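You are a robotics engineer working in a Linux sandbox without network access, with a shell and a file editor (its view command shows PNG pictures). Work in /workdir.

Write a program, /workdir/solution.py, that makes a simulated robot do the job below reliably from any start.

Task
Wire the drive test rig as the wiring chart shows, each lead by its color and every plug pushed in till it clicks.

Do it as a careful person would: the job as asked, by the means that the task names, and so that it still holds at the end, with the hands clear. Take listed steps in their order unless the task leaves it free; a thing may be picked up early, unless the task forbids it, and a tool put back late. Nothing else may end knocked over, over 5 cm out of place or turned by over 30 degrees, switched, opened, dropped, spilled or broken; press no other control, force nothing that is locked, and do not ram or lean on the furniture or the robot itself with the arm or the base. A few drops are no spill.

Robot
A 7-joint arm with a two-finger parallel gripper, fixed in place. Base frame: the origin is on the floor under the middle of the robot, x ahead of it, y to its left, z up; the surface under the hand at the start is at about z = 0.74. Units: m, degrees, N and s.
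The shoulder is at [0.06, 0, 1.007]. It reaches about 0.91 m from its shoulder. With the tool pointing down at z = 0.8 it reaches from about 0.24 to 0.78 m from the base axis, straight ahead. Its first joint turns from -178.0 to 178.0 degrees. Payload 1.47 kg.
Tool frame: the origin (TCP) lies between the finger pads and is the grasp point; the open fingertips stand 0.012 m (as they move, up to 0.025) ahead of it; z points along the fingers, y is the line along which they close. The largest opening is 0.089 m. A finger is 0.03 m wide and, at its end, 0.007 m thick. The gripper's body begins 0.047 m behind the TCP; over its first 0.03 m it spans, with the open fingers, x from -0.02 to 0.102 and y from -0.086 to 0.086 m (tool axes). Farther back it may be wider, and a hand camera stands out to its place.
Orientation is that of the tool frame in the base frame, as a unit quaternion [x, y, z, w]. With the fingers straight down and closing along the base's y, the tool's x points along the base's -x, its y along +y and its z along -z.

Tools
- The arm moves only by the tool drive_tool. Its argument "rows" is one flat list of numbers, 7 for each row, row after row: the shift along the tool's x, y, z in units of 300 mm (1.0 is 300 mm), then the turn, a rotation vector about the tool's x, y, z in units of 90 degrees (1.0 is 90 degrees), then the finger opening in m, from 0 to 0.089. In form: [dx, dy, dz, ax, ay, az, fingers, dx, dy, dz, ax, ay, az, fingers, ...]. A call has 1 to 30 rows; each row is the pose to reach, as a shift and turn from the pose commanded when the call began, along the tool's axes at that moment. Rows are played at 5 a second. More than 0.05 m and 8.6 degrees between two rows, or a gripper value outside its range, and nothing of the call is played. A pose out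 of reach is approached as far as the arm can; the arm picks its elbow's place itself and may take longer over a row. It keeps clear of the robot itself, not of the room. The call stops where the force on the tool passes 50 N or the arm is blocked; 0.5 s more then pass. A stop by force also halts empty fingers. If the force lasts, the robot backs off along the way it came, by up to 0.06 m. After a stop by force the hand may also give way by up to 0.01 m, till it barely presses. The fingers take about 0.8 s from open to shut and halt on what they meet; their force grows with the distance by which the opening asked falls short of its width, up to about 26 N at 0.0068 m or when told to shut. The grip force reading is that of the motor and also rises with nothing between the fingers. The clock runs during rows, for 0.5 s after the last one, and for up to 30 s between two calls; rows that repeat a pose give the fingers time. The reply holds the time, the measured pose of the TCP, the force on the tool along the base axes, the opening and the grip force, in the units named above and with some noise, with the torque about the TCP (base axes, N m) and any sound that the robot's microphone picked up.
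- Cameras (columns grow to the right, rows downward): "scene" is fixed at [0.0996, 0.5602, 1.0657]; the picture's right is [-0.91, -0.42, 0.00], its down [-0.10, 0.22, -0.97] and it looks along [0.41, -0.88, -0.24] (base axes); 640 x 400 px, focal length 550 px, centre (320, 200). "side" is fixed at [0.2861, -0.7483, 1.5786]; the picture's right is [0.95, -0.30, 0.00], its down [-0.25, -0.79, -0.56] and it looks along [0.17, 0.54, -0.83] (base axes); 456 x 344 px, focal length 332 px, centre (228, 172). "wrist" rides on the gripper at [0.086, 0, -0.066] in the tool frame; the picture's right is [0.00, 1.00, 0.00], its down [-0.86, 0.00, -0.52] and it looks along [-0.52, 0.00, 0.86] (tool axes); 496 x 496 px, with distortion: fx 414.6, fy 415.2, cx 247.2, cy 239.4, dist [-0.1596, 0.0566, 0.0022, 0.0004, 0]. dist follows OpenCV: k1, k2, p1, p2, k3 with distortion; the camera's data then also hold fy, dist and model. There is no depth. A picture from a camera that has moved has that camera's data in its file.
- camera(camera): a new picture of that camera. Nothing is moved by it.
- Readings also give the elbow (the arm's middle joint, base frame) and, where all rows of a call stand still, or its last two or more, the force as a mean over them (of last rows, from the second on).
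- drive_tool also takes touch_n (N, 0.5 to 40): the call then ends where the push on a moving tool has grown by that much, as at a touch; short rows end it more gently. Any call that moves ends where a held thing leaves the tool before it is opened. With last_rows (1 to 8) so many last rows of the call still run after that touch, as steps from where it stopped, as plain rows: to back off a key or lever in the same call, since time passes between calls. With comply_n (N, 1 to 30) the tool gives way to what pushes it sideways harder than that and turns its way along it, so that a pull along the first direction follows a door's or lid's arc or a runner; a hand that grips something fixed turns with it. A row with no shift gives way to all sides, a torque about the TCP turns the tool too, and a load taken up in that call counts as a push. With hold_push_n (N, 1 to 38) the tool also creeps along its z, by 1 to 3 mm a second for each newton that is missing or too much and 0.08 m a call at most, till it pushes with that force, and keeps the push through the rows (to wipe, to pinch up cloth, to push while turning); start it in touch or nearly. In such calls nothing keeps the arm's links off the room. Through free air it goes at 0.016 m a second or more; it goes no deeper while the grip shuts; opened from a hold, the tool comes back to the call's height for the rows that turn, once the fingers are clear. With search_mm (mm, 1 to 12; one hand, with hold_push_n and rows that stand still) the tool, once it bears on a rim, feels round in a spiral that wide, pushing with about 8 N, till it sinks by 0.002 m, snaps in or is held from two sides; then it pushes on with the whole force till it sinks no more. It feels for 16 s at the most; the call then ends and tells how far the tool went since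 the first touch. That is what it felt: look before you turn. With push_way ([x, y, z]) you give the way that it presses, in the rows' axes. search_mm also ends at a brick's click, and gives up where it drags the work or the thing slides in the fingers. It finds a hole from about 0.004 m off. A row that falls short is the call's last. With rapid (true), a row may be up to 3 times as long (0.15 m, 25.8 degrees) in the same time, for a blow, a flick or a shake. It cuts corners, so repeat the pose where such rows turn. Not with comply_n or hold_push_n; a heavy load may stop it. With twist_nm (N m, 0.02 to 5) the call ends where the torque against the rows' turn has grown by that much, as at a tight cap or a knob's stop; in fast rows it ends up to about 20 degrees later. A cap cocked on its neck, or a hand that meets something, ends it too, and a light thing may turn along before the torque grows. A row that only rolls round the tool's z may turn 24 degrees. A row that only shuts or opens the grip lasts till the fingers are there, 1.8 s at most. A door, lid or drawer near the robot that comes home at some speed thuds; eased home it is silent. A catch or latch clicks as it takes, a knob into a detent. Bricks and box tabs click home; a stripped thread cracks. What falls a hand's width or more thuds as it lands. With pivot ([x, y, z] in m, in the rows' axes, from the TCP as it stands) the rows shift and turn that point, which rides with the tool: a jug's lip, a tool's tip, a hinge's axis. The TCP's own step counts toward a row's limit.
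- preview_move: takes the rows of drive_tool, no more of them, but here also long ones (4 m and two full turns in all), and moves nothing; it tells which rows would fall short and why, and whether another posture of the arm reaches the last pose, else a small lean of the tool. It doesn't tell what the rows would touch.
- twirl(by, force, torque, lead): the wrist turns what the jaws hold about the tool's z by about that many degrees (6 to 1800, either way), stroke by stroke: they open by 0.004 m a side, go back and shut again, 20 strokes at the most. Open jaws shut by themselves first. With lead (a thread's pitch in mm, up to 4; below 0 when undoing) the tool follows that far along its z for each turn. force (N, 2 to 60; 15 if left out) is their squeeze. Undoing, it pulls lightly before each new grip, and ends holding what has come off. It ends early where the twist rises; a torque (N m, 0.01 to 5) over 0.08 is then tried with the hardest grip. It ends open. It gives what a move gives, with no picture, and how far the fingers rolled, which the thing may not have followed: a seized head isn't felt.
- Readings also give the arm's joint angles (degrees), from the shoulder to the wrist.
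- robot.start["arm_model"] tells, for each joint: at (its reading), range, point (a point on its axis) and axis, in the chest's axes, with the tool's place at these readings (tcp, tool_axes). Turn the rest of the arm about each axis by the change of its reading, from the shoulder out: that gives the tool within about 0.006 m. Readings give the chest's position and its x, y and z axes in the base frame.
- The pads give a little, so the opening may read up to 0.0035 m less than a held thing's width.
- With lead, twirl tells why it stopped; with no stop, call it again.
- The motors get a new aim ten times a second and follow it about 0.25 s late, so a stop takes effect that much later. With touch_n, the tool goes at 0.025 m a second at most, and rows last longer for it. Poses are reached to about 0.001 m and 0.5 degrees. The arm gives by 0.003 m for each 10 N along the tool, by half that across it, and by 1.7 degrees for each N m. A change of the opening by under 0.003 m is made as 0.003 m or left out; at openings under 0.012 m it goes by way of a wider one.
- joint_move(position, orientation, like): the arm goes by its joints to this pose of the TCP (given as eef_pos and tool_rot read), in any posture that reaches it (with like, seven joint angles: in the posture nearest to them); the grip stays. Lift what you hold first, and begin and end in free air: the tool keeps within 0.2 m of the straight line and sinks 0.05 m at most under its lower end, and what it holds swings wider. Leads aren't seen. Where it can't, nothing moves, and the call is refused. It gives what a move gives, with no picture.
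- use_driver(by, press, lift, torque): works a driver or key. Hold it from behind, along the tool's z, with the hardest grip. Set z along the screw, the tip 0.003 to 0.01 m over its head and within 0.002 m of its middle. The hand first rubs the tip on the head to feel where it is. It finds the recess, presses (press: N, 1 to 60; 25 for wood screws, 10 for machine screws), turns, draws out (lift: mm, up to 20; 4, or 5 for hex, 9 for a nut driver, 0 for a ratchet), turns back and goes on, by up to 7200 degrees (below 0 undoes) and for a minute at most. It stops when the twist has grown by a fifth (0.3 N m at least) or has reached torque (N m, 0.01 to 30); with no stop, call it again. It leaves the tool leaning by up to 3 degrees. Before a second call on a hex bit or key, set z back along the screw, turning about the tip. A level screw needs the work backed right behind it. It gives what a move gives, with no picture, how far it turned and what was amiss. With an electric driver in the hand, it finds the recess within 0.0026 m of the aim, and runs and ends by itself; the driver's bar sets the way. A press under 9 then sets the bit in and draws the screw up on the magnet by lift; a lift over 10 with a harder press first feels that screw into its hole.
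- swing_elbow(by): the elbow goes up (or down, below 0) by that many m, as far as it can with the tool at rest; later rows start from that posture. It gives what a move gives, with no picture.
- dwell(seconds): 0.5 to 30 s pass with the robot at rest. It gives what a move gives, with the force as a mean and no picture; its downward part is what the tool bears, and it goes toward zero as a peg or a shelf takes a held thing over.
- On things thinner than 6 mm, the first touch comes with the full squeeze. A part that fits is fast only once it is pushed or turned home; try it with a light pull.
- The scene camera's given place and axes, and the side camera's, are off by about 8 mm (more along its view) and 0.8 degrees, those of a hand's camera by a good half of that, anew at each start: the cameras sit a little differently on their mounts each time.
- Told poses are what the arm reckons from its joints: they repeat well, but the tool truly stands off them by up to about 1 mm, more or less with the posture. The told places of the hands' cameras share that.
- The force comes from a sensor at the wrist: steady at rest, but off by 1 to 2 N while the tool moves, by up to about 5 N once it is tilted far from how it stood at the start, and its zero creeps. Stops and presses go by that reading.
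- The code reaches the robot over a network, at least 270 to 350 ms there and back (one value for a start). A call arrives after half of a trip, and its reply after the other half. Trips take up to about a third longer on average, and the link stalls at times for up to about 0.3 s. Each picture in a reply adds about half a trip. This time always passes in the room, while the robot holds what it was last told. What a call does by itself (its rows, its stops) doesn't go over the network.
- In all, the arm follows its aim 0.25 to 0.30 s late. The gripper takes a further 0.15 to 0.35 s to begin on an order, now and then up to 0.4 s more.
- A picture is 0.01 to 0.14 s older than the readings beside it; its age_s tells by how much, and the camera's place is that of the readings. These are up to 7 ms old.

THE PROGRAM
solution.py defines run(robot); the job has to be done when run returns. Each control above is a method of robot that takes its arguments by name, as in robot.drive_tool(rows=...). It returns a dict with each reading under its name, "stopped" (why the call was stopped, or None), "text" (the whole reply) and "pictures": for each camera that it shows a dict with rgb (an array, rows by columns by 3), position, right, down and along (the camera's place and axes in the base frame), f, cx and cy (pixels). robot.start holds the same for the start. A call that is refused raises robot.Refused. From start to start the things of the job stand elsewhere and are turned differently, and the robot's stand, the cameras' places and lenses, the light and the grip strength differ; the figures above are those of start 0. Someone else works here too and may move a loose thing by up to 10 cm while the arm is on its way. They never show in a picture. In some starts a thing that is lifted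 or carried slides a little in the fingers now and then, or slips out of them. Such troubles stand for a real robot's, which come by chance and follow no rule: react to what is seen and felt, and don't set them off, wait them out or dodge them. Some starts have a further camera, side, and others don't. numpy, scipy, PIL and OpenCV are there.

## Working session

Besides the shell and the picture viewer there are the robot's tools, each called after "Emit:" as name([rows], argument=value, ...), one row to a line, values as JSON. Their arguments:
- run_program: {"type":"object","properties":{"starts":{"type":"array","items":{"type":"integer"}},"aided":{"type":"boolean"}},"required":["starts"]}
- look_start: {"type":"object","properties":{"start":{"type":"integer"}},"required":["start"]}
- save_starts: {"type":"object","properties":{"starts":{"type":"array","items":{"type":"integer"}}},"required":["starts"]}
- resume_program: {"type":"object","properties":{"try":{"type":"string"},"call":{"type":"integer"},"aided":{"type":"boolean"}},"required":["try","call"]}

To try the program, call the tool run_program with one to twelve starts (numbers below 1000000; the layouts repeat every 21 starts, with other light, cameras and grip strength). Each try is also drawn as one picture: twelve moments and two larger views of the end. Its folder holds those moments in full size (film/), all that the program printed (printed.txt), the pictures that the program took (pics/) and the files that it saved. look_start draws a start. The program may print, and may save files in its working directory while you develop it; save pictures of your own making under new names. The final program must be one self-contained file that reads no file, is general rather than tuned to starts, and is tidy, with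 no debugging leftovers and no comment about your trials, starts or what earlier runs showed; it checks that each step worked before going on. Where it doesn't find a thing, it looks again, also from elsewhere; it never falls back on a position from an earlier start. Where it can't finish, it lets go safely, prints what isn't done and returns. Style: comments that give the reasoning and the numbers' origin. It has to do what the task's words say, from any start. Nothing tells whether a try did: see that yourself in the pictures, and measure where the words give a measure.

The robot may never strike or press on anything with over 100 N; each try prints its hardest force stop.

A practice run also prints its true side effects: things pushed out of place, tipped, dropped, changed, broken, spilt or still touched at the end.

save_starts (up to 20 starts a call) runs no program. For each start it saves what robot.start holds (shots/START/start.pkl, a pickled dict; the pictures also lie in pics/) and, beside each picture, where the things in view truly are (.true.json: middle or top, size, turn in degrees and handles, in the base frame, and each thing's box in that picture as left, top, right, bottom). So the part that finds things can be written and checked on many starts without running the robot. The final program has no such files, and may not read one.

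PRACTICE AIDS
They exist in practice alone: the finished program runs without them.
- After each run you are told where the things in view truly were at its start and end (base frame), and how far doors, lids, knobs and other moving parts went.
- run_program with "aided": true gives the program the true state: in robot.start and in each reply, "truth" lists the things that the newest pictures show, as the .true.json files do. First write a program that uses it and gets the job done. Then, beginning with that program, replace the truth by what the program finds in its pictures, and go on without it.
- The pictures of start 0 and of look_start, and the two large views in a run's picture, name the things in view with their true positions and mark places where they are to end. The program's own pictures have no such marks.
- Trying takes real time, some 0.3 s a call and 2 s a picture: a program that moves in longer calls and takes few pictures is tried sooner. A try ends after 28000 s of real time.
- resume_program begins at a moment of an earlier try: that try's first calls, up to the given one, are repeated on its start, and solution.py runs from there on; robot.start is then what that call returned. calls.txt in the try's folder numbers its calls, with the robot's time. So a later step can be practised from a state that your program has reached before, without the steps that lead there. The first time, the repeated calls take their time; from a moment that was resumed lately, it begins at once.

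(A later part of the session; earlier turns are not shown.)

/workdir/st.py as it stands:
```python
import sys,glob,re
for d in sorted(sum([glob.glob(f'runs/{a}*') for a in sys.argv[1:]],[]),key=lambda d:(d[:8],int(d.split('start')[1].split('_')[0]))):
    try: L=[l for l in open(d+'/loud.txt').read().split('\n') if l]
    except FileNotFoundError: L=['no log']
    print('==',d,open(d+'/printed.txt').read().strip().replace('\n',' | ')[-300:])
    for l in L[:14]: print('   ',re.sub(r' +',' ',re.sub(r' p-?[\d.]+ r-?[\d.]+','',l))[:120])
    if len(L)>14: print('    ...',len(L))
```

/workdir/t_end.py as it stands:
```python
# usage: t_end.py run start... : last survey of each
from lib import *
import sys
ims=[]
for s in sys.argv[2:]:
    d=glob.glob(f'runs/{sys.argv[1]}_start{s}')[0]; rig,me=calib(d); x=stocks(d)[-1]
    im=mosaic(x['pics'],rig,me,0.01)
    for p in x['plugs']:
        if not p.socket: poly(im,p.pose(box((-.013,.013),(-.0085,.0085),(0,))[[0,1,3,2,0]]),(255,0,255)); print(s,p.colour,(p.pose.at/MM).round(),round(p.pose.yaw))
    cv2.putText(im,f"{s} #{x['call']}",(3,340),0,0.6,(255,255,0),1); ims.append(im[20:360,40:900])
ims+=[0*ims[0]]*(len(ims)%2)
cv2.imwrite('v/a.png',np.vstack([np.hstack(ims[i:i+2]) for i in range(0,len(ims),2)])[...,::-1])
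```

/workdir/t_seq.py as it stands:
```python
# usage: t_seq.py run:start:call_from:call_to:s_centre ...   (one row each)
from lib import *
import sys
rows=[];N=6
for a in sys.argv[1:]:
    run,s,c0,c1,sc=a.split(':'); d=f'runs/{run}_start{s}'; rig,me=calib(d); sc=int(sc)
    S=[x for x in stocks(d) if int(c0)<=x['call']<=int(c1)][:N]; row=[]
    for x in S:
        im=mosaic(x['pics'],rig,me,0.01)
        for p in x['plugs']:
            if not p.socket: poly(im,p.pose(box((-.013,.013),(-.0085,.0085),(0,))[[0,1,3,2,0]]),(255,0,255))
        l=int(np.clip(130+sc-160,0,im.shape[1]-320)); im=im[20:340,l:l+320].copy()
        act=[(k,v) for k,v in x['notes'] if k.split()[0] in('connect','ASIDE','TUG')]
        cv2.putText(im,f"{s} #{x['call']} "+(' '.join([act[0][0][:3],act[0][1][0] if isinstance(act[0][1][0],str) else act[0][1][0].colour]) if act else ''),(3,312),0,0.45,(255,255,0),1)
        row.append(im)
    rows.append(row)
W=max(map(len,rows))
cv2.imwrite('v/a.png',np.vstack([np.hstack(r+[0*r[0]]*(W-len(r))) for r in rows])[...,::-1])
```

Emit:
run_program(starts=[42,45,48,50,53,54,58,59,61,43,44,46])

```text
start 42: the program ran to its end; ended at 1595 s after 798 calls; force stops 0; side effects: none; picture: runs/022_start42/film.png
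truly, at the start (base frame, m): red lead middle [0.282, 0.014, 0.743]; red plug middle [0.377, 0.033, 0.747], turned -93.0 degrees; red plug middle [0.375, -0.015, 0.746], turned -93.0 degrees; black lead middle [0.397, 0.023, 0.743]; black plug middle [0.496, 0.001, 0.746], turned -117.0 degrees; black plug middle [0.475, -0.042, 0.746], turned -117.0 degrees; orange lead middle [0.349, -0.193, 0.743]; orange plug middle [0.449, -0.114, 0.746], turned -65.0 degrees; orange plug middle [0.475, -0.157, 0.746], turned -64.0 degrees; white lead middle [0.363, -0.204, 0.745]; white plug middle [0.458, -0.21, 0.747], turned -110.0 degrees; white plug middle [0.444, -0.257, 0.746], turned -109.0 degrees; blue lead middle [0.338, -0.394, 0.743]; blue plug middle [0.435, -0.326, 0.746], turned -67.0 degrees; blue plug middle [0.454, -0.37, 0.746], turned -67.0 degrees; yellow lead middle [0.399, -0.478, 0.743]
truly, at the end (base frame, m): red lead middle [0.455, 0.067, 0.767]; red plug middle [0.546, 0.103, 0.783], turned -90.0 degrees; red plug middle [0.546, 0.031, 0.782], turned -90.0 degrees; black lead middle [0.452, -0.059, 0.764]; black plug middle [0.547, -0.009, 0.782], turned -90.0 degrees; black plug middle [0.547, -0.108, 0.782], turned -90.0 degrees; orange lead middle [0.446, -0.184, 0.761]; orange plug middle [0.546, -0.049, 0.782], turned -88.0 degrees; orange plug middle [0.547, -0.311, 0.782], turned -91.0 degrees; white lead middle [0.473, -0.25, 0.765]; white plug middle [0.546, -0.19, 0.782], turned -85.0 degrees; white plug middle [0.546, -0.25, 0.782], turned -89.0 degrees; blue lead middle [0.445, -0.249, 0.766]; blue plug middle [0.548, -0.148, 0.782], turned -90.0 degrees; blue plug middle [0.549, -0.351, 0.782], turned -90.0 degrees; yellow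 lead middle [0.458, -0.444, 0.763]
Setback: something lay in the fingers' way.
All plugs are home.
wall 1556 cpu 226 calls 798

start 45: the program ran to its end; ended at 1016 s after 577 calls; force stops 0; side effects: none; picture: runs/022_start45/film.png
truly, at the start (base frame, m): red lead middle [0.395, 0.52, 0.743]; red plug middle [0.483, 0.559, 0.746], turned -81.0 degrees; red plug middle [0.491, 0.512, 0.746], turned -81.0 degrees; black lead middle [0.347, 0.387, 0.743]; black plug middle [0.445, 0.411, 0.746], turned -90.0 degrees; black plug middle [0.445, 0.363, 0.746], turned -90.0 degrees; orange lead middle [0.385, 0.344, 0.749]; orange plug middle [0.507, 0.355, 0.747], turned -91.0 degrees; orange plug middle [0.506, 0.307, 0.746], turned -92.0 degrees; white lead middle [0.413, 0.22, 0.743]; white plug middle [0.507, 0.199, 0.746], turned -117.0 degrees; white plug middle [0.485, 0.156, 0.746], turned -117.0 degrees; blue lead middle [0.374, 0.061, 0.743]; blue plug middle [0.492, 0.071, 0.746], turned -97.0 degrees; blue plug middle [0.486, 0.023, 0.746], turned -97.0 degrees; yellow lead middle [0.327, -0.01, 0.743]
truly, at the end (base frame, m): red lead middle [0.455, 0.467, 0.764]; red plug middle [0.546, 0.503, 0.782], turned -90.0 degrees; red plug middle [0.546, 0.431, 0.782], turned -90.0 degrees; black lead middle [0.452, 0.341, 0.763]; black plug middle [0.547, 0.391, 0.782], turned -90.0 degrees; black plug middle [0.547, 0.292, 0.782], turned -90.0 degrees; orange lead middle [0.441, 0.225, 0.766]; orange plug middle [0.547, 0.351, 0.782], turned -90.0 degrees; orange plug middle [0.547, 0.089, 0.782], turned -90.0 degrees; white lead middle [0.456, 0.181, 0.763]; white plug middle [0.546, 0.212, 0.782], turned -90.0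 degrees; white plug middle [0.546, 0.151, 0.782], turned -90.0 degrees; blue lead middle [0.446, 0.151, 0.762]; blue plug middle [0.548, 0.252, 0.782], turned -90.0 degrees; blue plug middle [0.548, 0.049, 0.782], turned -90.0 degrees; yellow lead middle [0.457, -0.043, 0.763]
Setback: the way was blocked.
All plugs are home.
wall 1193 cpu 116 calls 577

start 48: the program ran to its end; ended at 1135 s after 607 calls; force stops 0; side effects: none; picture: runs/022_start48/film.png
truly, at the start (base frame, m): red lead middle [0.541, -0.021, 0.743]; red plug middle [0.637, -0.026, 0.746], turned -108.0 degrees; red plug middle [0.623, -0.072, 0.746], turned -108.0 degrees; black lead middle [0.441, -0.105, 0.743]; black plug middle [0.536, -0.142, 0.746], turned -125.0 degrees; black plug middle [0.508, -0.181, 0.746], turned -125.0 degrees; orange lead middle [0.369, -0.19, 0.743]; orange plug middle [0.488, -0.242, 0.747], turned -123.0 degrees; orange plug middle [0.46, -0.28, 0.746], turned -124.0 degrees; white lead middle [0.486, -0.24, 0.743]; white plug middle [0.58, -0.261, 0.746], turned -117.0 degrees; white plug middle [0.558, -0.304, 0.746], turned -117.0 degrees; blue lead middle [0.347, -0.274, 0.743]; blue plug middle [0.445, -0.338, 0.746], turned -135.0 degrees; blue plug middle [0.412, -0.372, 0.746], turned -135.0 degrees; yellow lead middle [0.246, -0.411, 0.743]
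truly, at the end (base frame, m): red lead middle [0.687, -0.098, 0.765]; red plug middle [0.777, -0.137, 0.782], turned -135.0 degrees; red plug middle [0.727, -0.188, 0.782], turned -135.0 degrees; black lead middle [0.596, -0.185, 0.763]; black plug middle [0.698, -0.216, 0.782], turned -135.0 degrees; black plug middle [0.628, -0.286, 0.782], turned -135.0 degrees; orange lead middle [0.502, -0.262, 0.762]; orange plug middle [0.67, -0.245, 0.782], turned -135.0 degrees; orange plug middle [0.485, -0.43, 0.782], turned -135.0 degrees; white lead middle [0.486, -0.3, 0.763]; white plug middle [0.571, -0.342, 0.782], turned -135.0 degrees; white plug middle [0.528, -0.386, 0.782], turned -135.0 degrees; blue lead middle [0.457, -0.314, 0.764]; blue plug middle [0.601, -0.316, 0.782], turned -135.0 degrees; blue plug middle [0.457, -0.459, 0.782], turned -135.0 degrees; yellow lead middle [0.328, -0.46, 0.763]
All plugs are home.
wall 1278 cpu 132 calls 607

start 50: the program ran to its end; ended at 1125 s after 603 calls; force stops 0; side effects: none; picture: runs/022_start50/film.png
truly, at the start (base frame, m): red lead middle [0.38, 0.349, 0.743]; red plug middle [0.472, 0.378, 0.746], turned -87.0 degrees; red plug middle [0.474, 0.33, 0.746], turned -87.0 degrees; black lead middle [0.455, 0.449, 0.743]; black plug middle [0.556, 0.441, 0.746], turned -108.0 degrees; black plug middle [0.541, 0.395, 0.746], turned -108.0 degrees; orange lead middle [0.382, 0.274, 0.742]; orange plug middle [0.509, 0.293, 0.746], turned -92.0 degrees; orange plug middle [0.508, 0.245, 0.746], turned -92.0 degrees; white lead middle [0.466, 0.203, 0.743]; white plug middle [0.562, 0.201, 0.746], turned -105.0 degrees; white plug middle [0.549, 0.155, 0.746], turned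 -105.0 degrees; blue lead middle [0.415, 0.011, 0.745]; blue plug middle [0.5, 0.091, 0.746], turned -61.0 degrees; blue plug middle [0.523, 0.049, 0.746], turned -61.0 degrees; yellow lead middle [0.349, -0.022, 0.743]
truly, at the end (base frame, m): red lead middle [0.505, 0.467, 0.765]; red plug middle [0.596, 0.503, 0.782], turned -90.0 degrees; red plug middle [0.596, 0.431, 0.782], turned -90.0 degrees; black lead middle [0.501, 0.341, 0.765]; black plug middle [0.597, 0.391, 0.782], turned -90.0 degrees; black plug middle [0.597, 0.292, 0.782], turned -90.0 degrees; orange lead middle [0.491, 0.22, 0.761]; orange plug middle [0.597, 0.351, 0.782], turned -90.0 degrees; orange plug middle [0.597, 0.089, 0.782], turned -90.0 degrees; white lead middle [0.506, 0.181, 0.763]; white plug middle [0.596, 0.212, 0.782], turned -90.0 degrees; white plug middle [0.596, 0.151, 0.782], turned -90.0 degrees; blue lead middle [0.495, 0.147, 0.764]; blue plug middle [0.598, 0.252, 0.782], turned -90.0 degrees; blue plug middle [0.598, 0.049, 0.782], turned -90.0 degrees; yellow lead middle [0.507, -0.055, 0.766]
All plugs are home.
wall 1291 cpu 127 calls 603

start 53: the program ran to its end; ended at 938 s after 534 calls; force stops 0; side effects: none; picture: runs/022_start53/film.png
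truly, at the start (base frame, m): red lead middle [0.408, 0.458, 0.743]; red plug middle [0.502, 0.479, 0.746], turned -92.0 degrees; red plug middle [0.5, 0.431, 0.746], turned -92.0 degrees; black lead middle [0.357, 0.296, 0.743]; black plug middle [0.451, 0.332, 0.746], turned -83.0 degrees; black plug middle [0.457, 0.284, 0.746], turned -83.0 degrees; orange lead middle [0.435, 0.256, 0.742]; orange plug middle [0.547, 0.317, 0.746], turned -108.0 degrees; orange plug middle [0.532, 0.271, 0.746], turned -108.0 degrees; white lead middle [0.434, 0.165, 0.743]; white plug middle [0.53, 0.162, 0.746], turned -106.0 degrees; white plug middle [0.516, 0.116, 0.746], turned -106.0 degrees; blue lead middle [0.383, 0.007, 0.743]; blue plug middle [0.485, 0.066, 0.746], turned -72.0 degrees; blue plug middle [0.5, 0.021, 0.746], turned -72.0 degrees; yellow lead middle [0.446, -0.102, 0.744]
truly, at the end (base frame, m): red lead middle [0.505, 0.416, 0.768]; red plug middle [0.596, 0.452, 0.783], turned -89.0 degrees; red plug middle [0.596, 0.381, 0.782], turned -90.0 degrees; black lead middle [0.502, 0.291, 0.763]; black plug middle [0.597, 0.341, 0.782], turned -90.0 degrees; black plug middle [0.597, 0.242, 0.782], turned -90.0 degrees; orange lead middle [0.502, 0.151, 0.763]; orange plug middle [0.597, 0.301, 0.782], turned -90.0 degrees; orange plug middle [0.597, 0.039, 0.782], turned -90.0 degrees; white lead middle [0.506, 0.132, 0.763]; white plug middle [0.596, 0.162, 0.782], turned -90.0 degrees; white plug middle [0.596, 0.101, 0.782], turned -90.0 degrees; blue lead middle [0.496, 0.102, 0.763]; blue plug middle [0.598, 0.202, 0.782], turned -90.0 degrees; blue plug middle [0.598, -0.001, 0.782], turned -90.0 degrees; yellow lead middle [0.507, -0.094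, 0.764]
All plugs are home.
wall 1161 cpu 109 calls 534

start 54: the program ran to its end; ended at 1011 s after 574 calls; force stops 0; side effects: none; picture: runs/022_start54/film.png
truly, at the start (base frame, m): red lead middle [0.376, 0.339, 0.743]; red plug middle [0.443, 0.412, 0.746], turned -55.0 degrees; red plug middle [0.466, 0.369, 0.746], turned -55.0 degrees; black lead middle [0.349, 0.362, 0.745]; black plug middle [0.442, 0.307, 0.747], turned -131.0 degrees; black plug middle [0.384, 0.269, 0.748], turned -140.0 degrees; orange lead middle [0.382, 0.26, 0.743]; orange plug middle [0.509, 0.236, 0.746], turned -112.0 degrees; orange plug middle [0.49, 0.191, 0.746], turned -115.0 degrees; white lead middle [0.347, 0.042, 0.744]; white plug middle [0.431, 0.092, 0.746], turned -71.0 degrees; white plug middle [0.439, 0.049, 0.746], turned -71.0 degrees; blue lead middle [0.37, -0.02, 0.744]; blue plug middle [0.483, -0.009, 0.746], turned -101.0 degrees; blue plug middle [0.487, -0.058, 0.746], turned -95.0 degrees; yellow lead middle [0.344, -0.154, 0.744]
truly, at the end (base frame, m): red lead middle [0.455, 0.367, 0.766]; red plug middle [0.546, 0.403, 0.782], turned -90.0 degrees; red plug middle [0.546, 0.331, 0.782], turned -90.0 degrees; black lead middle [0.452, 0.241, 0.765]; black plug middle [0.546, 0.291, 0.782], turned -90.0 degrees; black plug middle [0.546, 0.192, 0.783], turned -90.0 degrees; orange lead middle [0.44, 0.119, 0.762]; orange plug middle [0.547, 0.251, 0.782], turned -90.0 degrees; orange plug middle [0.547, -0.011, 0.782], turned -90.0 degrees; white lead middle [0.455, 0.082, 0.765]; white plug middle [0.546, 0.112, 0.782], turned -89.0 degrees; white plug middle [0.546, 0.051, 0.782], turned -90.0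 degrees; blue lead middle [0.445, 0.051, 0.763]; blue plug middle [0.548, 0.152, 0.783], turned -90.0 degrees; blue plug middle [0.548, -0.051, 0.782], turned -90.0 degrees; yellow lead middle [0.458, -0.143, 0.764]
Setback: the fingers shut to 2.0 mm, not on the plug's sides.
All plugs are home.
wall 1198 cpu 116 calls 574

start 58: the program ran to its end; ended at 1053 s after 559 calls; force stops 0; side effects: none; picture: runs/022_start58/film.png
truly, at the start (base frame, m): red lead middle [0.329, 0.564, 0.743]; red plug middle [0.426, 0.564, 0.746], turned -105.0 degrees; red plug middle [0.414, 0.518, 0.746], turned -105.0 degrees; black lead middle [0.398, 0.486, 0.743]; black plug middle [0.498, 0.459, 0.746], turned -124.0 degrees; black plug middle [0.471, 0.419, 0.746], turned -124.0 degrees; orange lead middle [0.311, 0.329, 0.742]; orange plug middle [0.439, 0.334, 0.746], turned -98.0 degrees; orange plug middle [0.432, 0.287, 0.746], turned -98.0 degrees; white lead middle [0.418, 0.218, 0.743]; white plug middle [0.508, 0.252, 0.746], turned -83.0 degrees; white plug middle [0.513, 0.205, 0.746], turned -83.0 degrees; blue lead middle [0.309, 0.183, 0.743]; blue plug middle [0.42, 0.222, 0.747], turned -82.0 degrees; blue plug middle [0.426, 0.174, 0.746], turned -83.0 degrees; yellow lead middle [0.397, 0.086, 0.743]
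truly, at the end (base frame, m): red lead middle [0.455, 0.517, 0.765]; red plug middle [0.546, 0.553, 0.782], turned -90.0 degrees; red plug middle [0.546, 0.481, 0.782], turned -90.0 degrees; black lead middle [0.452, 0.386, 0.765]; black plug middle [0.547, 0.441, 0.782], turned -90.0 degrees; black plug middle [0.547, 0.342, 0.782], turned -90.0 degrees; orange lead middle [0.441, 0.27, 0.762]; orange plug middle [0.547, 0.401, 0.782], turned -90.0 degrees; orange plug middle [0.547, 0.139, 0.782], turned -90.0 degrees; white lead middle [0.455, 0.229, 0.766]; white plug middle [0.546, 0.262, 0.782], turned -90.0 degrees; white plug middle [0.546, 0.201, 0.782], turned -90.0 degrees; blue lead middle [0.445, 0.201, 0.762]; blue plug middle [0.548, 0.302, 0.782], turned -90.0 degrees; blue plug middle [0.548, 0.099, 0.782], turned -90.0 degrees; yellow lead middle [0.457, 0.007, 0.763]
All plugs are home.
wall 1183 cpu 118 calls 559

start 59: the program ran to its end; ended at 926 s after 526 calls; force stops 0; side effects: none; picture: runs/022_start59/film.png
truly, at the start (base frame, m): red lead middle [0.628, 0.021, 0.743]; red plug middle [0.702, -0.04, 0.746], turned -144.0 degrees; red plug middle [0.664, -0.068, 0.746], turned -144.0 degrees; black lead middle [0.481, -0.054, 0.743]; black plug middle [0.58, -0.073, 0.746], turned -115.0 degrees; black plug middle [0.56, -0.117, 0.746], turned -115.0 degrees; orange lead middle [0.508, -0.129, 0.742]; orange plug middle [0.633, -0.173, 0.746], turned -134.0 degrees; orange plug middle [0.6, -0.208, 0.746], turned -134.0 degrees; white lead middle [0.408, -0.255, 0.743]; white plug middle [0.497, -0.292, 0.746], turned -127.0 degrees; white plug middle [0.468, -0.33, 0.746], turned -128.0 degrees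; blue lead middle [0.282, -0.272, 0.743]; blue plug middle [0.382, -0.334, 0.746], turned -133.0 degrees; blue plug middle [0.349, -0.369, 0.746], turned -133.0 degrees; yellow lead middle [0.256, -0.388, 0.743]
truly, at the end (base frame, m): red lead middle [0.652, -0.063, 0.765]; red plug middle [0.742, -0.102, 0.782], turned -135.0 degrees; red plug middle [0.691, -0.152, 0.782], turned -135.0 degrees; black lead middle [0.56, -0.15, 0.763]; black plug middle [0.663, -0.181, 0.782], turned -135.0 degrees; black plug middle [0.593, -0.251, 0.782], turned -135.0 degrees; orange lead middle [0.462, -0.234, 0.761]; orange plug middle [0.635, -0.209, 0.782], turned -135.0 degrees; orange plug middle [0.449, -0.394, 0.782], turned -135.0 degrees; white lead middle [0.451, -0.265, 0.763]; white plug middle [0.536, -0.307, 0.782], turned -135.0 degrees; white plug middle [0.493, -0.351, 0.782], turned -135.0 degrees; blue lead middle [0.421, -0.279, 0.762]; blue plug middle [0.566, -0.28, 0.782], turned -135.0 degrees; blue plug middle [0.422, -0.424, 0.782], turned -136.0 degrees; yellow lead middle [0.292, -0.425, 0.764]
All plugs are home.
wall 1084 cpu 102 calls 526

start 61: the program ran to its end; ended at 1090 s after 579 calls; force stops 0; side effects: none; picture: runs/022_start61/film.png
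truly, at the start (base frame, m): red lead middle [0.367, 0.482, 0.743]; red plug middle [0.457, 0.515, 0.746], turned -85.0 degrees; red plug middle [0.462, 0.468, 0.746], turned -85.0 degrees; black lead middle [0.362, 0.335, 0.743]; black plug middle [0.444, 0.394, 0.746], turned -68.0 degrees; black plug middle [0.462, 0.35, 0.746], turned -68.0 degrees; orange lead middle [0.418, 0.245, 0.744]; orange plug middle [0.537, 0.293, 0.746], turned -77.0 degrees; orange plug middle [0.547, 0.247, 0.746], turned -78.0 degrees; white lead middle [0.459, 0.148, 0.75]; white plug middle [0.548, 0.176, 0.746], turned -86.0 degrees; white plug middle [0.552, 0.128, 0.746], turned -86.0 degrees; blue lead middle [0.375, 0.162, 0.743]; blue plug middle [0.48, 0.113, 0.746], turned -126.0 degrees; blue plug middle [0.456, 0.072, 0.746], turned -126.0 degrees; yellow lead middle [0.39, -0.023, 0.743]
truly, at the end (base frame, m): red lead middle [0.505, 0.467, 0.765]; red plug middle [0.596, 0.503, 0.782], turned -90.0 degrees; red plug middle [0.596, 0.431, 0.782], turned -90.0 degrees; black lead middle [0.501, 0.341, 0.766]; black plug middle [0.597, 0.391, 0.782], turned -90.0 degrees; black plug middle [0.597, 0.292, 0.782], turned -90.0 degrees; orange lead middle [0.49, 0.212, 0.761]; orange plug middle [0.596, 0.351, 0.782], turned -89.0 degrees; orange plug middle [0.597, 0.089, 0.782], turned -90.0 degrees; white lead middle [0.505, 0.182, 0.774]; white plug middle [0.596, 0.212, 0.782], turned -90.0 degrees; white plug middle [0.596, 0.151, 0.782], turned -90.0 degrees; blue lead middle [0.496, 0.151, 0.762]; blue plug middle [0.598, 0.252, 0.782], turned -90.0 degrees; blue plug middle [0.598, 0.049, 0.782], turned -90.0 degrees; yellow lead middle [0.507, -0.043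, 0.764]
All plugs are home.
wall 1237 cpu 120 calls 579

start 43: the program ran to its end; ended at 915 s after 523 calls; force stops 0; side effects: none; picture: runs/022_start43/film.png
truly, at the start (base frame, m): red lead middle [0.515, 0.43, 0.743]; red plug middle [0.611, 0.42, 0.746], turned -110.0 degrees; red plug middle [0.594, 0.375, 0.746], turned -110.0 degrees; black lead middle [0.471, 0.34, 0.743]; black plug middle [0.571, 0.326, 0.746], turned -112.0 degrees; black plug middle [0.553, 0.282, 0.746], turned -112.0 degrees; orange lead middle [0.421, 0.173, 0.742]; orange plug middle [0.543, 0.216, 0.746], turned -81.0 degrees; orange plug middle [0.55, 0.168, 0.746], turned -81.0 degrees; white lead middle [0.456, 0.071, 0.743]; white plug middle [0.552, 0.08, 0.746], turned -99.0 degrees; white plug middle [0.544, 0.033, 0.746], turned -99.0 degrees; blue lead middle [0.469, -0.059, 0.743]; blue plug middle [0.581, -0.022, 0.746], turned -84.0 degrees; blue plug middle [0.586, -0.069, 0.746], turned -84.0 degrees; yellow lead middle [0.491, -0.15, 0.743]
truly, at the end (base frame, m): red lead middle [0.555, 0.367, 0.766]; red plug middle [0.646, 0.403, 0.782], turned -90.0 degrees; red plug middle [0.646, 0.331, 0.782], turned -90.0 degrees; black lead middle [0.552, 0.241, 0.765]; black plug middle [0.647, 0.291, 0.782], turned -90.0 degrees; black plug middle [0.647, 0.192, 0.782], turned -90.0 degrees; orange lead middle [0.541, 0.12, 0.761]; orange plug middle [0.647, 0.251, 0.782], turned -90.0 degrees; orange plug middle [0.647, -0.011, 0.782], turned -90.0 degrees; white lead middle [0.556, 0.081, 0.763]; white plug middle [0.646, 0.112, 0.782], turned -90.0 degrees; white plug middle [0.646, 0.051, 0.782], turned -90.0 degrees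; blue lead middle [0.546, 0.051, 0.762]; blue plug middle [0.648, 0.152, 0.782], turned -90.0 degrees; blue plug middle [0.648, -0.051, 0.782], turned -90.0 degrees; yellow lead middle [0.557, -0.143, 0.763]
All plugs are home.
wall 1059 cpu 99 calls 523

start 44: the program ran to its end; ended at 1055 s after 572 calls; force stops 0; side effects: none; picture: runs/022_start44/film.png
truly, at the start (base frame, m): red lead middle [0.408, 0.424, 0.743]; red plug middle [0.483, 0.486, 0.746], turned -65.0 degrees; red plug middle [0.503, 0.442, 0.746], turned -65.0 degrees; black lead middle [0.371, 0.322, 0.743]; black plug middle [0.466, 0.356, 0.746], turned -83.0 degrees; black plug middle [0.471, 0.309, 0.746], turned -83.0 degrees; orange lead middle [0.421, 0.251, 0.742]; orange plug middle [0.55, 0.262, 0.746], turned -96.0 degrees; orange plug middle [0.544, 0.214, 0.746], turned -96.0 degrees; white lead middle [0.428, 0.122, 0.743]; white plug middle [0.518, 0.158, 0.746], turned -83.0 degrees; white plug middle [0.524, 0.11, 0.746], turned -83.0 degrees; blue lead middle [0.387, 0.034, 0.743]; blue plug middle [0.5, 0.07, 0.746], turned -84.0 degrees; blue plug middle [0.505, 0.022, 0.746], turned -84.0 degrees; yellow lead middle [0.389, -0.091, 0.743]
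truly, at the end (base frame, m): red lead middle [0.505, 0.417, 0.766]; red plug middle [0.596, 0.453, 0.782], turned -90.0 degrees; red plug middle [0.596, 0.381, 0.782], turned -90.0 degrees; black lead middle [0.502, 0.292, 0.762]; black plug middle [0.597, 0.341, 0.782], turned -90.0 degrees; black plug middle [0.597, 0.242, 0.782], turned -90.0 degrees; orange lead middle [0.49, 0.17, 0.763]; orange plug middle [0.597, 0.301, 0.782], turned -90.0 degrees; orange plug middle [0.597, 0.039, 0.782], turned -90.0 degrees; white lead middle [0.506, 0.133, 0.764]; white plug middle [0.596, 0.162, 0.782], turned -90.0 degrees; white plug middle [0.596, 0.101, 0.782], turned -90.0 degrees; blue lead middle [0.495, 0.099, 0.763]; blue plug middle [0.598, 0.202, 0.782], turned -89.0 degrees; blue plug middle [0.598, -0.001, 0.782], turned -90.0 degrees; yellow lead middle [0.507, -0.093, 0.764]
All plugs are home.
wall 1227 cpu 114 calls 572

start 46: the program ran to its end; ended at 1002 s after 552 calls; force stops 0; side effects: none; picture: runs/022_start46/film.png
truly, at the start (base frame, m): red lead middle [0.699, 0.015, 0.743]; red plug middle [0.766, -0.054, 0.746], turned -150.0 degrees; red plug middle [0.725, -0.077, 0.746], turned -150.0 degrees; black lead middle [0.603, -0.047, 0.743]; black plug middle [0.654, -0.134, 0.746], turned -163.0 degrees; black plug middle [0.609, -0.148, 0.746], turned -163.0 degrees; orange lead middle [0.481, -0.167, 0.742]; orange plug middle [0.594, -0.228, 0.746], turned -129.0 degrees; orange plug middle [0.564, -0.265, 0.746], turned -129.0 degrees; white lead middle [0.425, -0.237, 0.743]; white plug middle [0.501, -0.296, 0.746], turned -142.0 degrees; white plug middle [0.464, -0.325, 0.746], turned -142.0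 degrees; blue lead middle [0.361, -0.277, 0.743]; blue plug middle [0.42, -0.379, 0.746], turned -162.0 degrees; blue plug middle [0.375, -0.394, 0.746], turned -162.0 degrees; yellow lead middle [0.317, -0.423, 0.743]
truly, at the end (base frame, m): red lead middle [0.687, -0.098, 0.765]; red plug middle [0.777, -0.137, 0.782], turned -135.0 degrees; red plug middle [0.727, -0.188, 0.782], turned -135.0 degrees; black lead middle [0.597, -0.184, 0.763]; black plug middle [0.698, -0.216, 0.782], turned -135.0 degrees; black plug middle [0.628, -0.286, 0.782], turned -135.0 degrees; orange lead middle [0.502, -0.262, 0.762]; orange plug middle [0.67, -0.245, 0.782], turned -135.0 degrees; orange plug middle [0.485, -0.43, 0.782], turned -135.0 degrees; white lead middle [0.486, -0.301, 0.763]; white plug middle [0.572, -0.343, 0.782], turned -135.0 degrees; white plug middle [0.528, -0.386, 0.782], turned -135.0 degrees; blue lead middle [0.457, -0.314, 0.764]; blue plug middle [0.601, -0.316, 0.782], turned -135.0 degrees; blue plug middle [0.458, -0.459, 0.782], turned -135.0 degrees; yellow lead middle [0.327, -0.461, 0.763]
All plugs are home.
wall 1147 cpu 116 calls 552
```

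```bash
cd /workdir && python st.py 022; cat > seats.py <<'E'
import sys,glob,re
import numpy as np
for d in sorted(sum([glob.glob(f'runs/{a}*') for a in sys.argv[1:]],[])):
    L=[re.match(r'seat (.*) \[(.*)\] (.*)',l) for l in open(d+'/log.txt') if l.startswith('seat ')][-14:]
    V=np.array([[float(x) for x in m[2].split()]+[float(m[3])] for m in L])
    if not len(V): print(d,'none'); continue
    i,j,k=V[:,0].argmin(),abs(V[:,5]).argmax(),V[:,6].argmin()
    print(d[5:],len(V),'x med %.1f min %.1f (%s)'%(np.median(V[:,0])*1e3,V[i,0]*1e3,L[i][1]),'| yaw %.1f (%s)'%(V[j,5],L[j][1]),'| fit %.2f'%V[k,6])
E
python seats.py 022; python t_end.py 022 42 53 54 61
```

```text
== runs/022_start42 Setback: something lay in the fingers' way. | All plugs are home. | wall 1556 cpu 226 calls 798
    #85 TROUBLE something lay in the fingers' way
    #140 SLID white [ 0. 0. 0.0001 -0. 2.735 -0. ]
    #207 SLID orange [-0.0019 -0. 0.0012 0. 1.0195 -0. ]
    #231 TUG orange<[ -12.9 -210.4 6.5] y70.0>0.81 <[ -67.1 -314.5 26.3] y34.0> 5.208 [0. 0. 0.] [-45. 30. 0.]
    #251 TUG orange<[ -12.9 -204.7 6.5] y70.0>0.82 <[ -71.1 -312.6 28.9] y39.5> 5.493 [0. 0. 0.] [-45. 15. 0.]
    #271 TUG orange<[ -12.9 -207.7 6.5] y70.0>0.84 <[ -72. -309.7 26.3] y40.5> 4.868 [0. 0. 0.] [-45. 15. 0.]
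    #291 TUG orange<[ -14.1 -217.9 6.5] y60.0>0.85 <[ -75.2 -311.2 28.9] y47.0> 2.856 [0. 0. 0.] [-70. 30. 0.]
    #296 TAUT [-0.0666 0.0293 0.0003] [ 2. -1.3 0.6]
    #312 TUG orange<[ -15.6 -211.9 6.5] y60.0>0.92 <[ -80.3 -302.8 28.9] y48.0> 3.980 [0. 0. 0.] [-70. 30. 0.]
    #317 TAUT [-0.0612 0.0258 0.0009] [ 1.3 -0.9 1. ]
    #333 TUG orange<[ -25.8 -208.6 6.5] y60.0>0.93 <[ -54.5 -251.7 28.9] y53.0> 2.528 [0. 0. 0.] [-45. 15. 0.]
    #352 FLIP [orange<[ -50.4 -183.7 6.5] y80.0>0.91]
    #353 TUG orange<[ -50.4 -183.7 6.5] y80.0>0.91 <[ -65.5 -240.5 26.3] y68.0> 2.506 [0. 0. 0.] [-45. 0. 0.]
    #376 TUG orange<[ -69. -162.7 6.5] y90.0>0.82 <[ -80.1 -261.6 28.9] y77.0> 4.284 [0. 0. 0.] [-70. 30. 0.]
    ... 23
== runs/022_start43 All plugs are home. | wall 1059 cpu 99 calls 523
    #216 DRAW orange 9.461 [0. 0. 0.]
== runs/022_start44 All plugs are home. | wall 1227 cpu 114 calls 572
    #282 TUG black<[ -67.2 -187. 6.5] y-30.0>0.78 <[-117.4 -156.1 26.3] y-32.0> 1.025 [0. 0. 0.] [-45. -60. 0.]
    #301 FLIP [black<[-118.2 -252.4 6.5] y-60.0>0.86]
    #503 TUG green<[ -86.7 -589. 6.5] y40.0>0.66 <[-121.9 -620.1 26.3] y41.0> 0.973 [0. 0. 0.] [-45. -30. 0.]
    #528 DRAW green 5.419 [0. 0. 0.]
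== runs/022_start45 Setback: the way was blocked. | All plugs are home. | wall 1193 cpu 116 calls 577
    #55 SLID white [ 0.0017 0. -0.0012 0. -0.2552 0. ]
    #88 SLID white [ 0.0022 0. -0.001 -0. -0.7072 -0. ]
    #146 FLIP [orange<[ -54.3 -196. 6.5] y-0.0>0.94]
    #180 FLIP [orange<[ -54.3 -196. 6.5] y-0.0>0.94]
    #283 TUG black<[ -51.9 -176.8 6.5] y-20.0>0.91 <[-117.5 -149.8 26.3] y-24.0> 1.035 [0. 0. 0.] [-45. -60. 0.]
    #408 TROUBLE the way was blocked
    #534 DRAW green 11.098 [0. 0. 0.]
== runs/022_start46 All plugs are home. | wall 1147 cpu 116 calls 552
    #44 FLIP [blue<[-116.4 -464.2 6.5] y-30.0>0.92]
    #213 TUG black<[ -58.5 -182.5 6.5] y-30.0>0.83 <[-110.2 -154.1 26.3] y-26.0> 1.035 [0. 0. 0.] [-45. -60. 0.]
    #398 FLIP [blue<[-115.8 -464.5 6.5] y-30.0>0.91]
    #512 SLID green [-0.0008 -0. 0.0019 0. -0.7548 -0. ]
== runs/022_start48 All plugs are home. | wall 1278 cpu 132 calls 607
    #78 TRANSFER red<[-167.7 20.6 6.5] y90.0>0.89 <[-93. 0. 6.5] y38.2>
    #304 TUG white<[ -60. -229. 6.5] y40.0>0.87 <[ -87.3 -250.8 26.3] y36.0> 0.759 [0. 0. 0.] [-45. -15. 0.]
    #323 MISSING False [blue]
    #338 MISSING True [blue]
    #406 TUG blue<[ -91.8 -364.9 6.5] y40.0>0.64 <[-129.5 -392.7 26.3] y34.0> 1.096 [0. 0. 0.] [-45. -30. 0.]
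    #431 DRAW blue 9.488 [0. 0. 0.]
== runs/022_start50 All plugs are home. | wall 1291 cpu 127 calls 603
    #60 BLOCKED BATTERY OUT 0 [-7.51 0.39 -0.07] 0.017
    #65 FELT BATTERY OUT 4 [-0.84 0.11 -0.15] <[-29.2 -0.6 66.2] y0.6>
    #284 TUG black<[-49.5 -72.1 6.5] y40.0>0.75 <[-87.2 -99.9 26.3] y32.0> 0.842 [0. 0. 0.] [-45. -45. 0.]
    #381 DRAW blue 2.282 [0. 0. 0.]
    #512 TUG green<[ -21.6 -504.4 6.5] y10.0>0.74 <[-160.1 -552.1 28.9] y32.5> 1.680 [0. 0. 0.] [-45. -60. 0.]
    #535 TUG green<[ -20.4 -519.4 6.5] y20.0>0.79 <[ -52.4 -533.3 26.3] y28.0> 0.659 [0. 0. 0.] [-45. -30. 0.]
== runs/022_start53 All plugs are home. | wall 1161 cpu 109 calls 534
    #157 BLOCKED BATTERY OUT 0 [-7.59 -0.12 -0.88] 0.017
    #162 FELT BATTERY OUT 4 [ 3.73 -0.41 -1.06] <[-19.5 -1.1 63.7] y1.2>
    #219 DRAW blue 16.979 [ -9.94 -11.23 0. ]
== runs/022_start54 Setback: the fingers shut to 2.0 mm, not on the plug's sides. | All plugs are home. | wall 1198 cpu 116 calls 574
    #76 FLIP [white<[ -30.6 -277. 6.5] y-0.0>0.88, blue<[ -21.6 -427.3 6.5] y-30.0>0.93]
    #108 FLIP [blue<[ -23.1 -427.3 6.5] y-30.0>0.93]
    #145 TUG blue<[ -20.4 -427.6 6.5] y-40.0>0.90 <[ -56.4 -397.4 26.3] y-40.0> 1.091 [0. 0. 0.] [-45. 15. 0.]
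    #173 SLID blue [ 0.0024 -0. -0.0012 0. 6.5821 -0. ]
    #191 HOOKED <[ -17.5 -251.1 65.6] y0.1> [-0.3 -0. 0. ]
    #313 TROUBLE the fingers shut to 2.0 mm, not on the plug's sides
    #333 DRAW black 9.060 [0. 0. 0.]
    #337 SLID black [ 0.0001 -0. 0.0004 0. 2.812 -0. ]
== runs/022_start58 All plugs are home. | wall 1183 cpu 118 calls 559
    #123 SLID blue [-0.0007 0. 0.0003 0. 3.4603 0. ]
    #153 TUG blue<[-133.2 -382.3 6.5] y-10.0>0.88 <[-221.9 -323.8 28.9] y-64.0> 1.688 [0. 0. 0.] [-45. -15. 0.]
    #248 DRAW orange 10.076 [0. 0. 0.]
    #287 SLID black [ 0.0014 0. -0.0014 -0. 0.8634 0. ]
    #520 SLID green [-0.0006 0. 0.0018 -0. 0.335 -0. ]
== runs/022_start59 All plugs are home. | wall 1084 cpu 102 calls 526
    #287 SLID black [ 0.0006 0. 0.0005 -0. 2.8599 0. ]
== runs/022_start61 All plugs are home. | wall 1237 cpu 120 calls 579
    #95 BLOCKED BATTERY OUT 0 [-8.02 -0.21 -0.2 ] 0.017
    #100 FELT BATTERY OUT 4 [-0.66 -0.37 -0.32] <[-27.4 -1.8 66.7] y1.9>
    #291 SLID yellow [ 0.0018 0. -0.0005 0. -0.1171 0. ]
    #349 TUG orange<[ -53.1 -253.9 6.5] y50.0>0.87 <[-187.3 -309.4 26.3] y-42.0> 1.829 [0. 0. 0.] [-45. 45. 0.]
    #356 HOOKED <[-235.5 -264.8 206.7] y-42.0> [ 0.8 0.7 -0.8]
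    #374 TUG orange<[-162. -332.8 6.5] y-70.0>0.74 <[-181.8 -290.5 26.3] y-55.0> 1.204 [0. 0. 0.] [-45. 30. 0.]
    #535 DRAW green 29.574 [-14. -26.53 0. ]
    #539 SLID green [ 0.0019 -0. -0.0006 -0. 0.5402 0. ]
022_start42 14 x med 0.4 min -0.9 (CONTROLLER SENS) | yaw 5.3 (CONTROLLER SENS) | fit 0.42
022_start43 14 x med 0.4 min -0.3 (CONTROLLER SENS) | yaw 1.1 (MOTOR DRIVER DATA) | fit 0.40
022_start44 14 x med 0.2 min -0.2 (POWER HUB IN) | yaw -1.9 (GYRO OUT) | fit 0.37
022_start45 14 x med 0.8 min -0.1 (MOTOR DRIVER A) | yaw 2.4 (BATTERY OUT) | fit 0.40
022_start46 14 x med 2.5 min 1.5 (MOTOR DRIVER A) | yaw 1.0 (MOTOR DRIVER DATA) | fit 0.41
022_start48 14 x med 0.3 min -0.3 (CONTROLLER SENS) | yaw 2.0 (POWER HUB IN) | fit 0.39
022_start50 14 x med 0.2 min -0.1 (BATTERY OUT) | yaw 1.9 (MOTOR DRIVER A) | fit 0.42
022_start53 14 x med -0.2 min -0.8 (CONTROLLER SENS) | yaw -1.6 (POWER HUB IN) | fit 0.42
022_start54 14 x med -0.3 min -0.7 (GYRO OUT) | yaw 1.7 (MOTOR DRIVER DATA) | fit 0.38
022_start58 14 x med 1.1 min 0.8 (POWER HUB IN) | yaw -1.5 (MOTOR A IN) | fit 0.38
022_start59 14 x med -0.4 min -1.0 (POWER HUB 1) | yaw -1.7 (BATTERY OUT) | fit 0.39
022_start61 14 x med 0.7 min 0.1 (BATTERY OUT) | yaw -1.7 (GYRO OUT) | fit 0.39
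```

View /workdir/v/a.png

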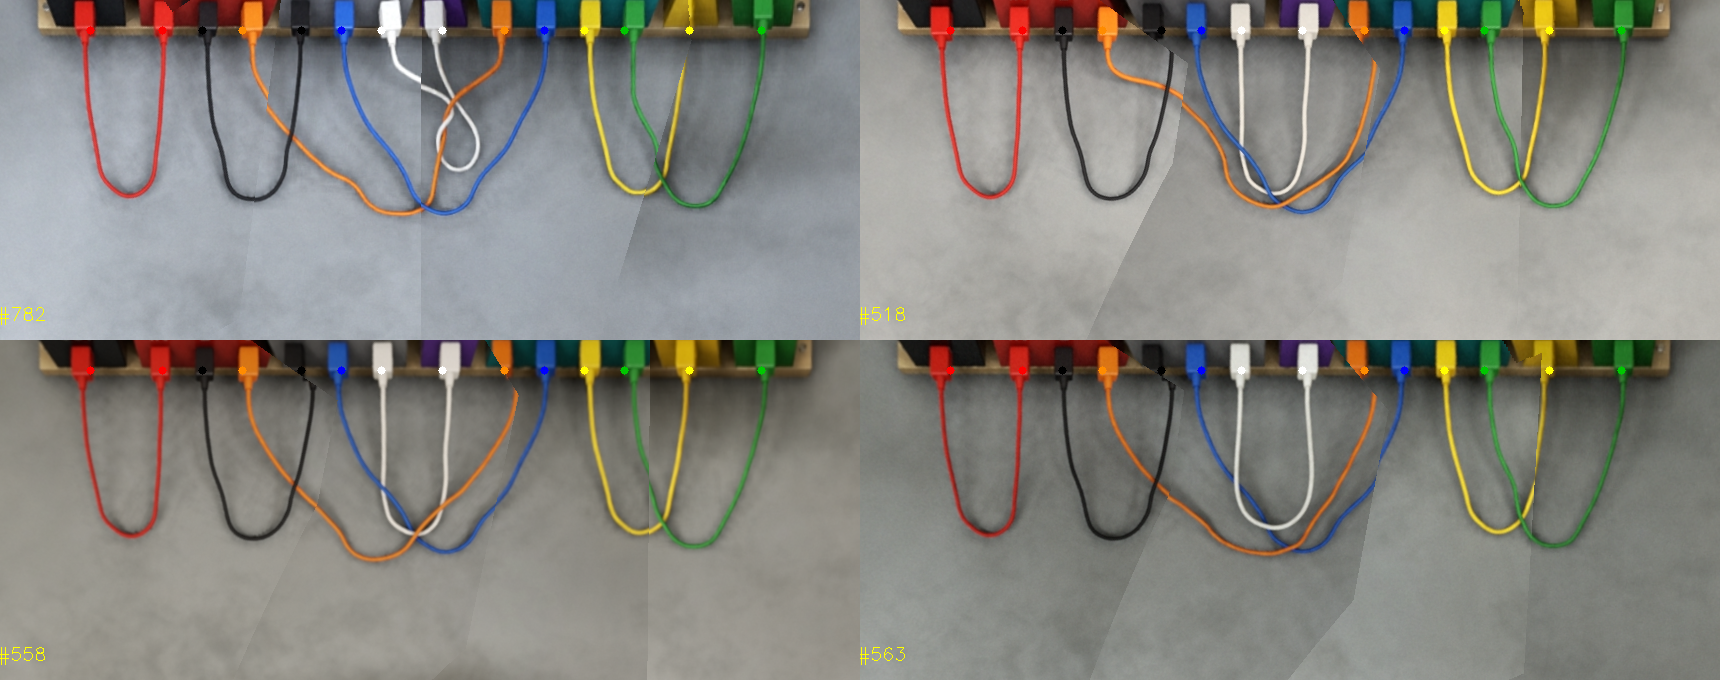

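```bash
cd /workdir && sed -n '15,30p' runs/022_start42/loud.txt | sed 's/ p-\?[0-9.]* r-\?[0-9.]*//g; s/  */ /g' | cut -c1-130; grep -m3 '^costs\|^order' runs/022_start42/log.txt; grep '^pair\|^connect' runs/022_start42/log.txt | head -12 | cut -c1-80; python t_seq.py 022:42:0:230:260 022:42:225:335:260 022:42:345:520:260
```

```text
#381 TAUT [-0.059 0.0261 0.0002] [ 1.3 -0.7 1.2]
#396 MISSING False [black]
#411 MISSING True [black]
#417 TUG orange<[ -72. -145.3 6.5] y70.0>0.91 <[-170. -283. 28.9] y62.5> 3.213 [-13.86 -26.61 0. ] [-45. 15. 0.]
#437 TUG orange<[ -60. -143.8 6.5] y70.0>0.87 <[ -83.7 -183. 26.3] y34.0> 3.107 [ 20.13 -29.85 8. ] [-20. -60. 0.]
#465 SLID orange [-0.0011 -0. 0.0001 0. -3.0391 -0. ]
#596 DRAW blue 9.639 [-12.62 -8.11 0. ]
#701 SLID green [-0. 0. 0.0001 0. 2.79 -0. ]
#730 TUG green<[-143.1 -554.2 6.5] y10.0>0.74 <[-186.3 -570.5 26.3] y39.5> 1.131 [0. 0. 0.] [-45. 45. 0.]
costs {red<bla: 1.300, bla<red: 2.200, bla<ora: 1.100, ora<bla: 0.600, ora<whi: 2.800, whi<ora: 1.000, blu<ora: 1.400, blu<whi: 0.200, yel<blu: 0.300, yel<gre: 1.100, gre<yel: 4.800}
order [red, white, orange, black, blue, yellow, green]
costs {red<bla: 4.900, bla<red: 3.200, bla<ora: 0.900, ora<bla: 0.800, ora<whi: 3.600, whi<ora: 1.100, blu<ora: 1.400, blu<whi: 0.200, yel<blu: 0.300, yel<gre: 1.100, gre<yel: 5.200}
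pair [0.98 2.55]
connect BATTERY OUT red<[-181.5  -70.     6.5] y-0.0 p0.0 r0.0>0.91
connect POWER HUB IN red<[-168.  -125.2    6.5] y-80.0 p-0.0 r0.0>0.86
connect POWER HUB IN red<[-168.  -126.4    6.5] y-80.0 p-0.0 r0.0>0.85
pair [0.62 0.66]
connect CONTROLLER SENS white<[-102.  -313.     6.5] y-20.0 p-0.0 r0.0>0.91
connect GYRO OUT white<[ -66.  -395.5    6.5] y-30.0 p-0.0 r0.0>0.89
pair [1.33 3.21]
connect POWER HUB 2 orange<[ -62.7 -206.5    6.5] y50.0 p0.0 r0.0>0.93
connect MOTOR DRIVER PWR orange<[ -12.9 -210.4    6.5] y70.0 p0.0 r0.0>0.81
connect MOTOR DRIVER PWR orange<[ -12.9 -204.7    6.5] y70.0 p0.0 r0.0>0.82
connect MOTOR DRIVER PWR orange<[ -12.9 -207.7    6.5] y70.0 p0.0 r0.0>0.84
```

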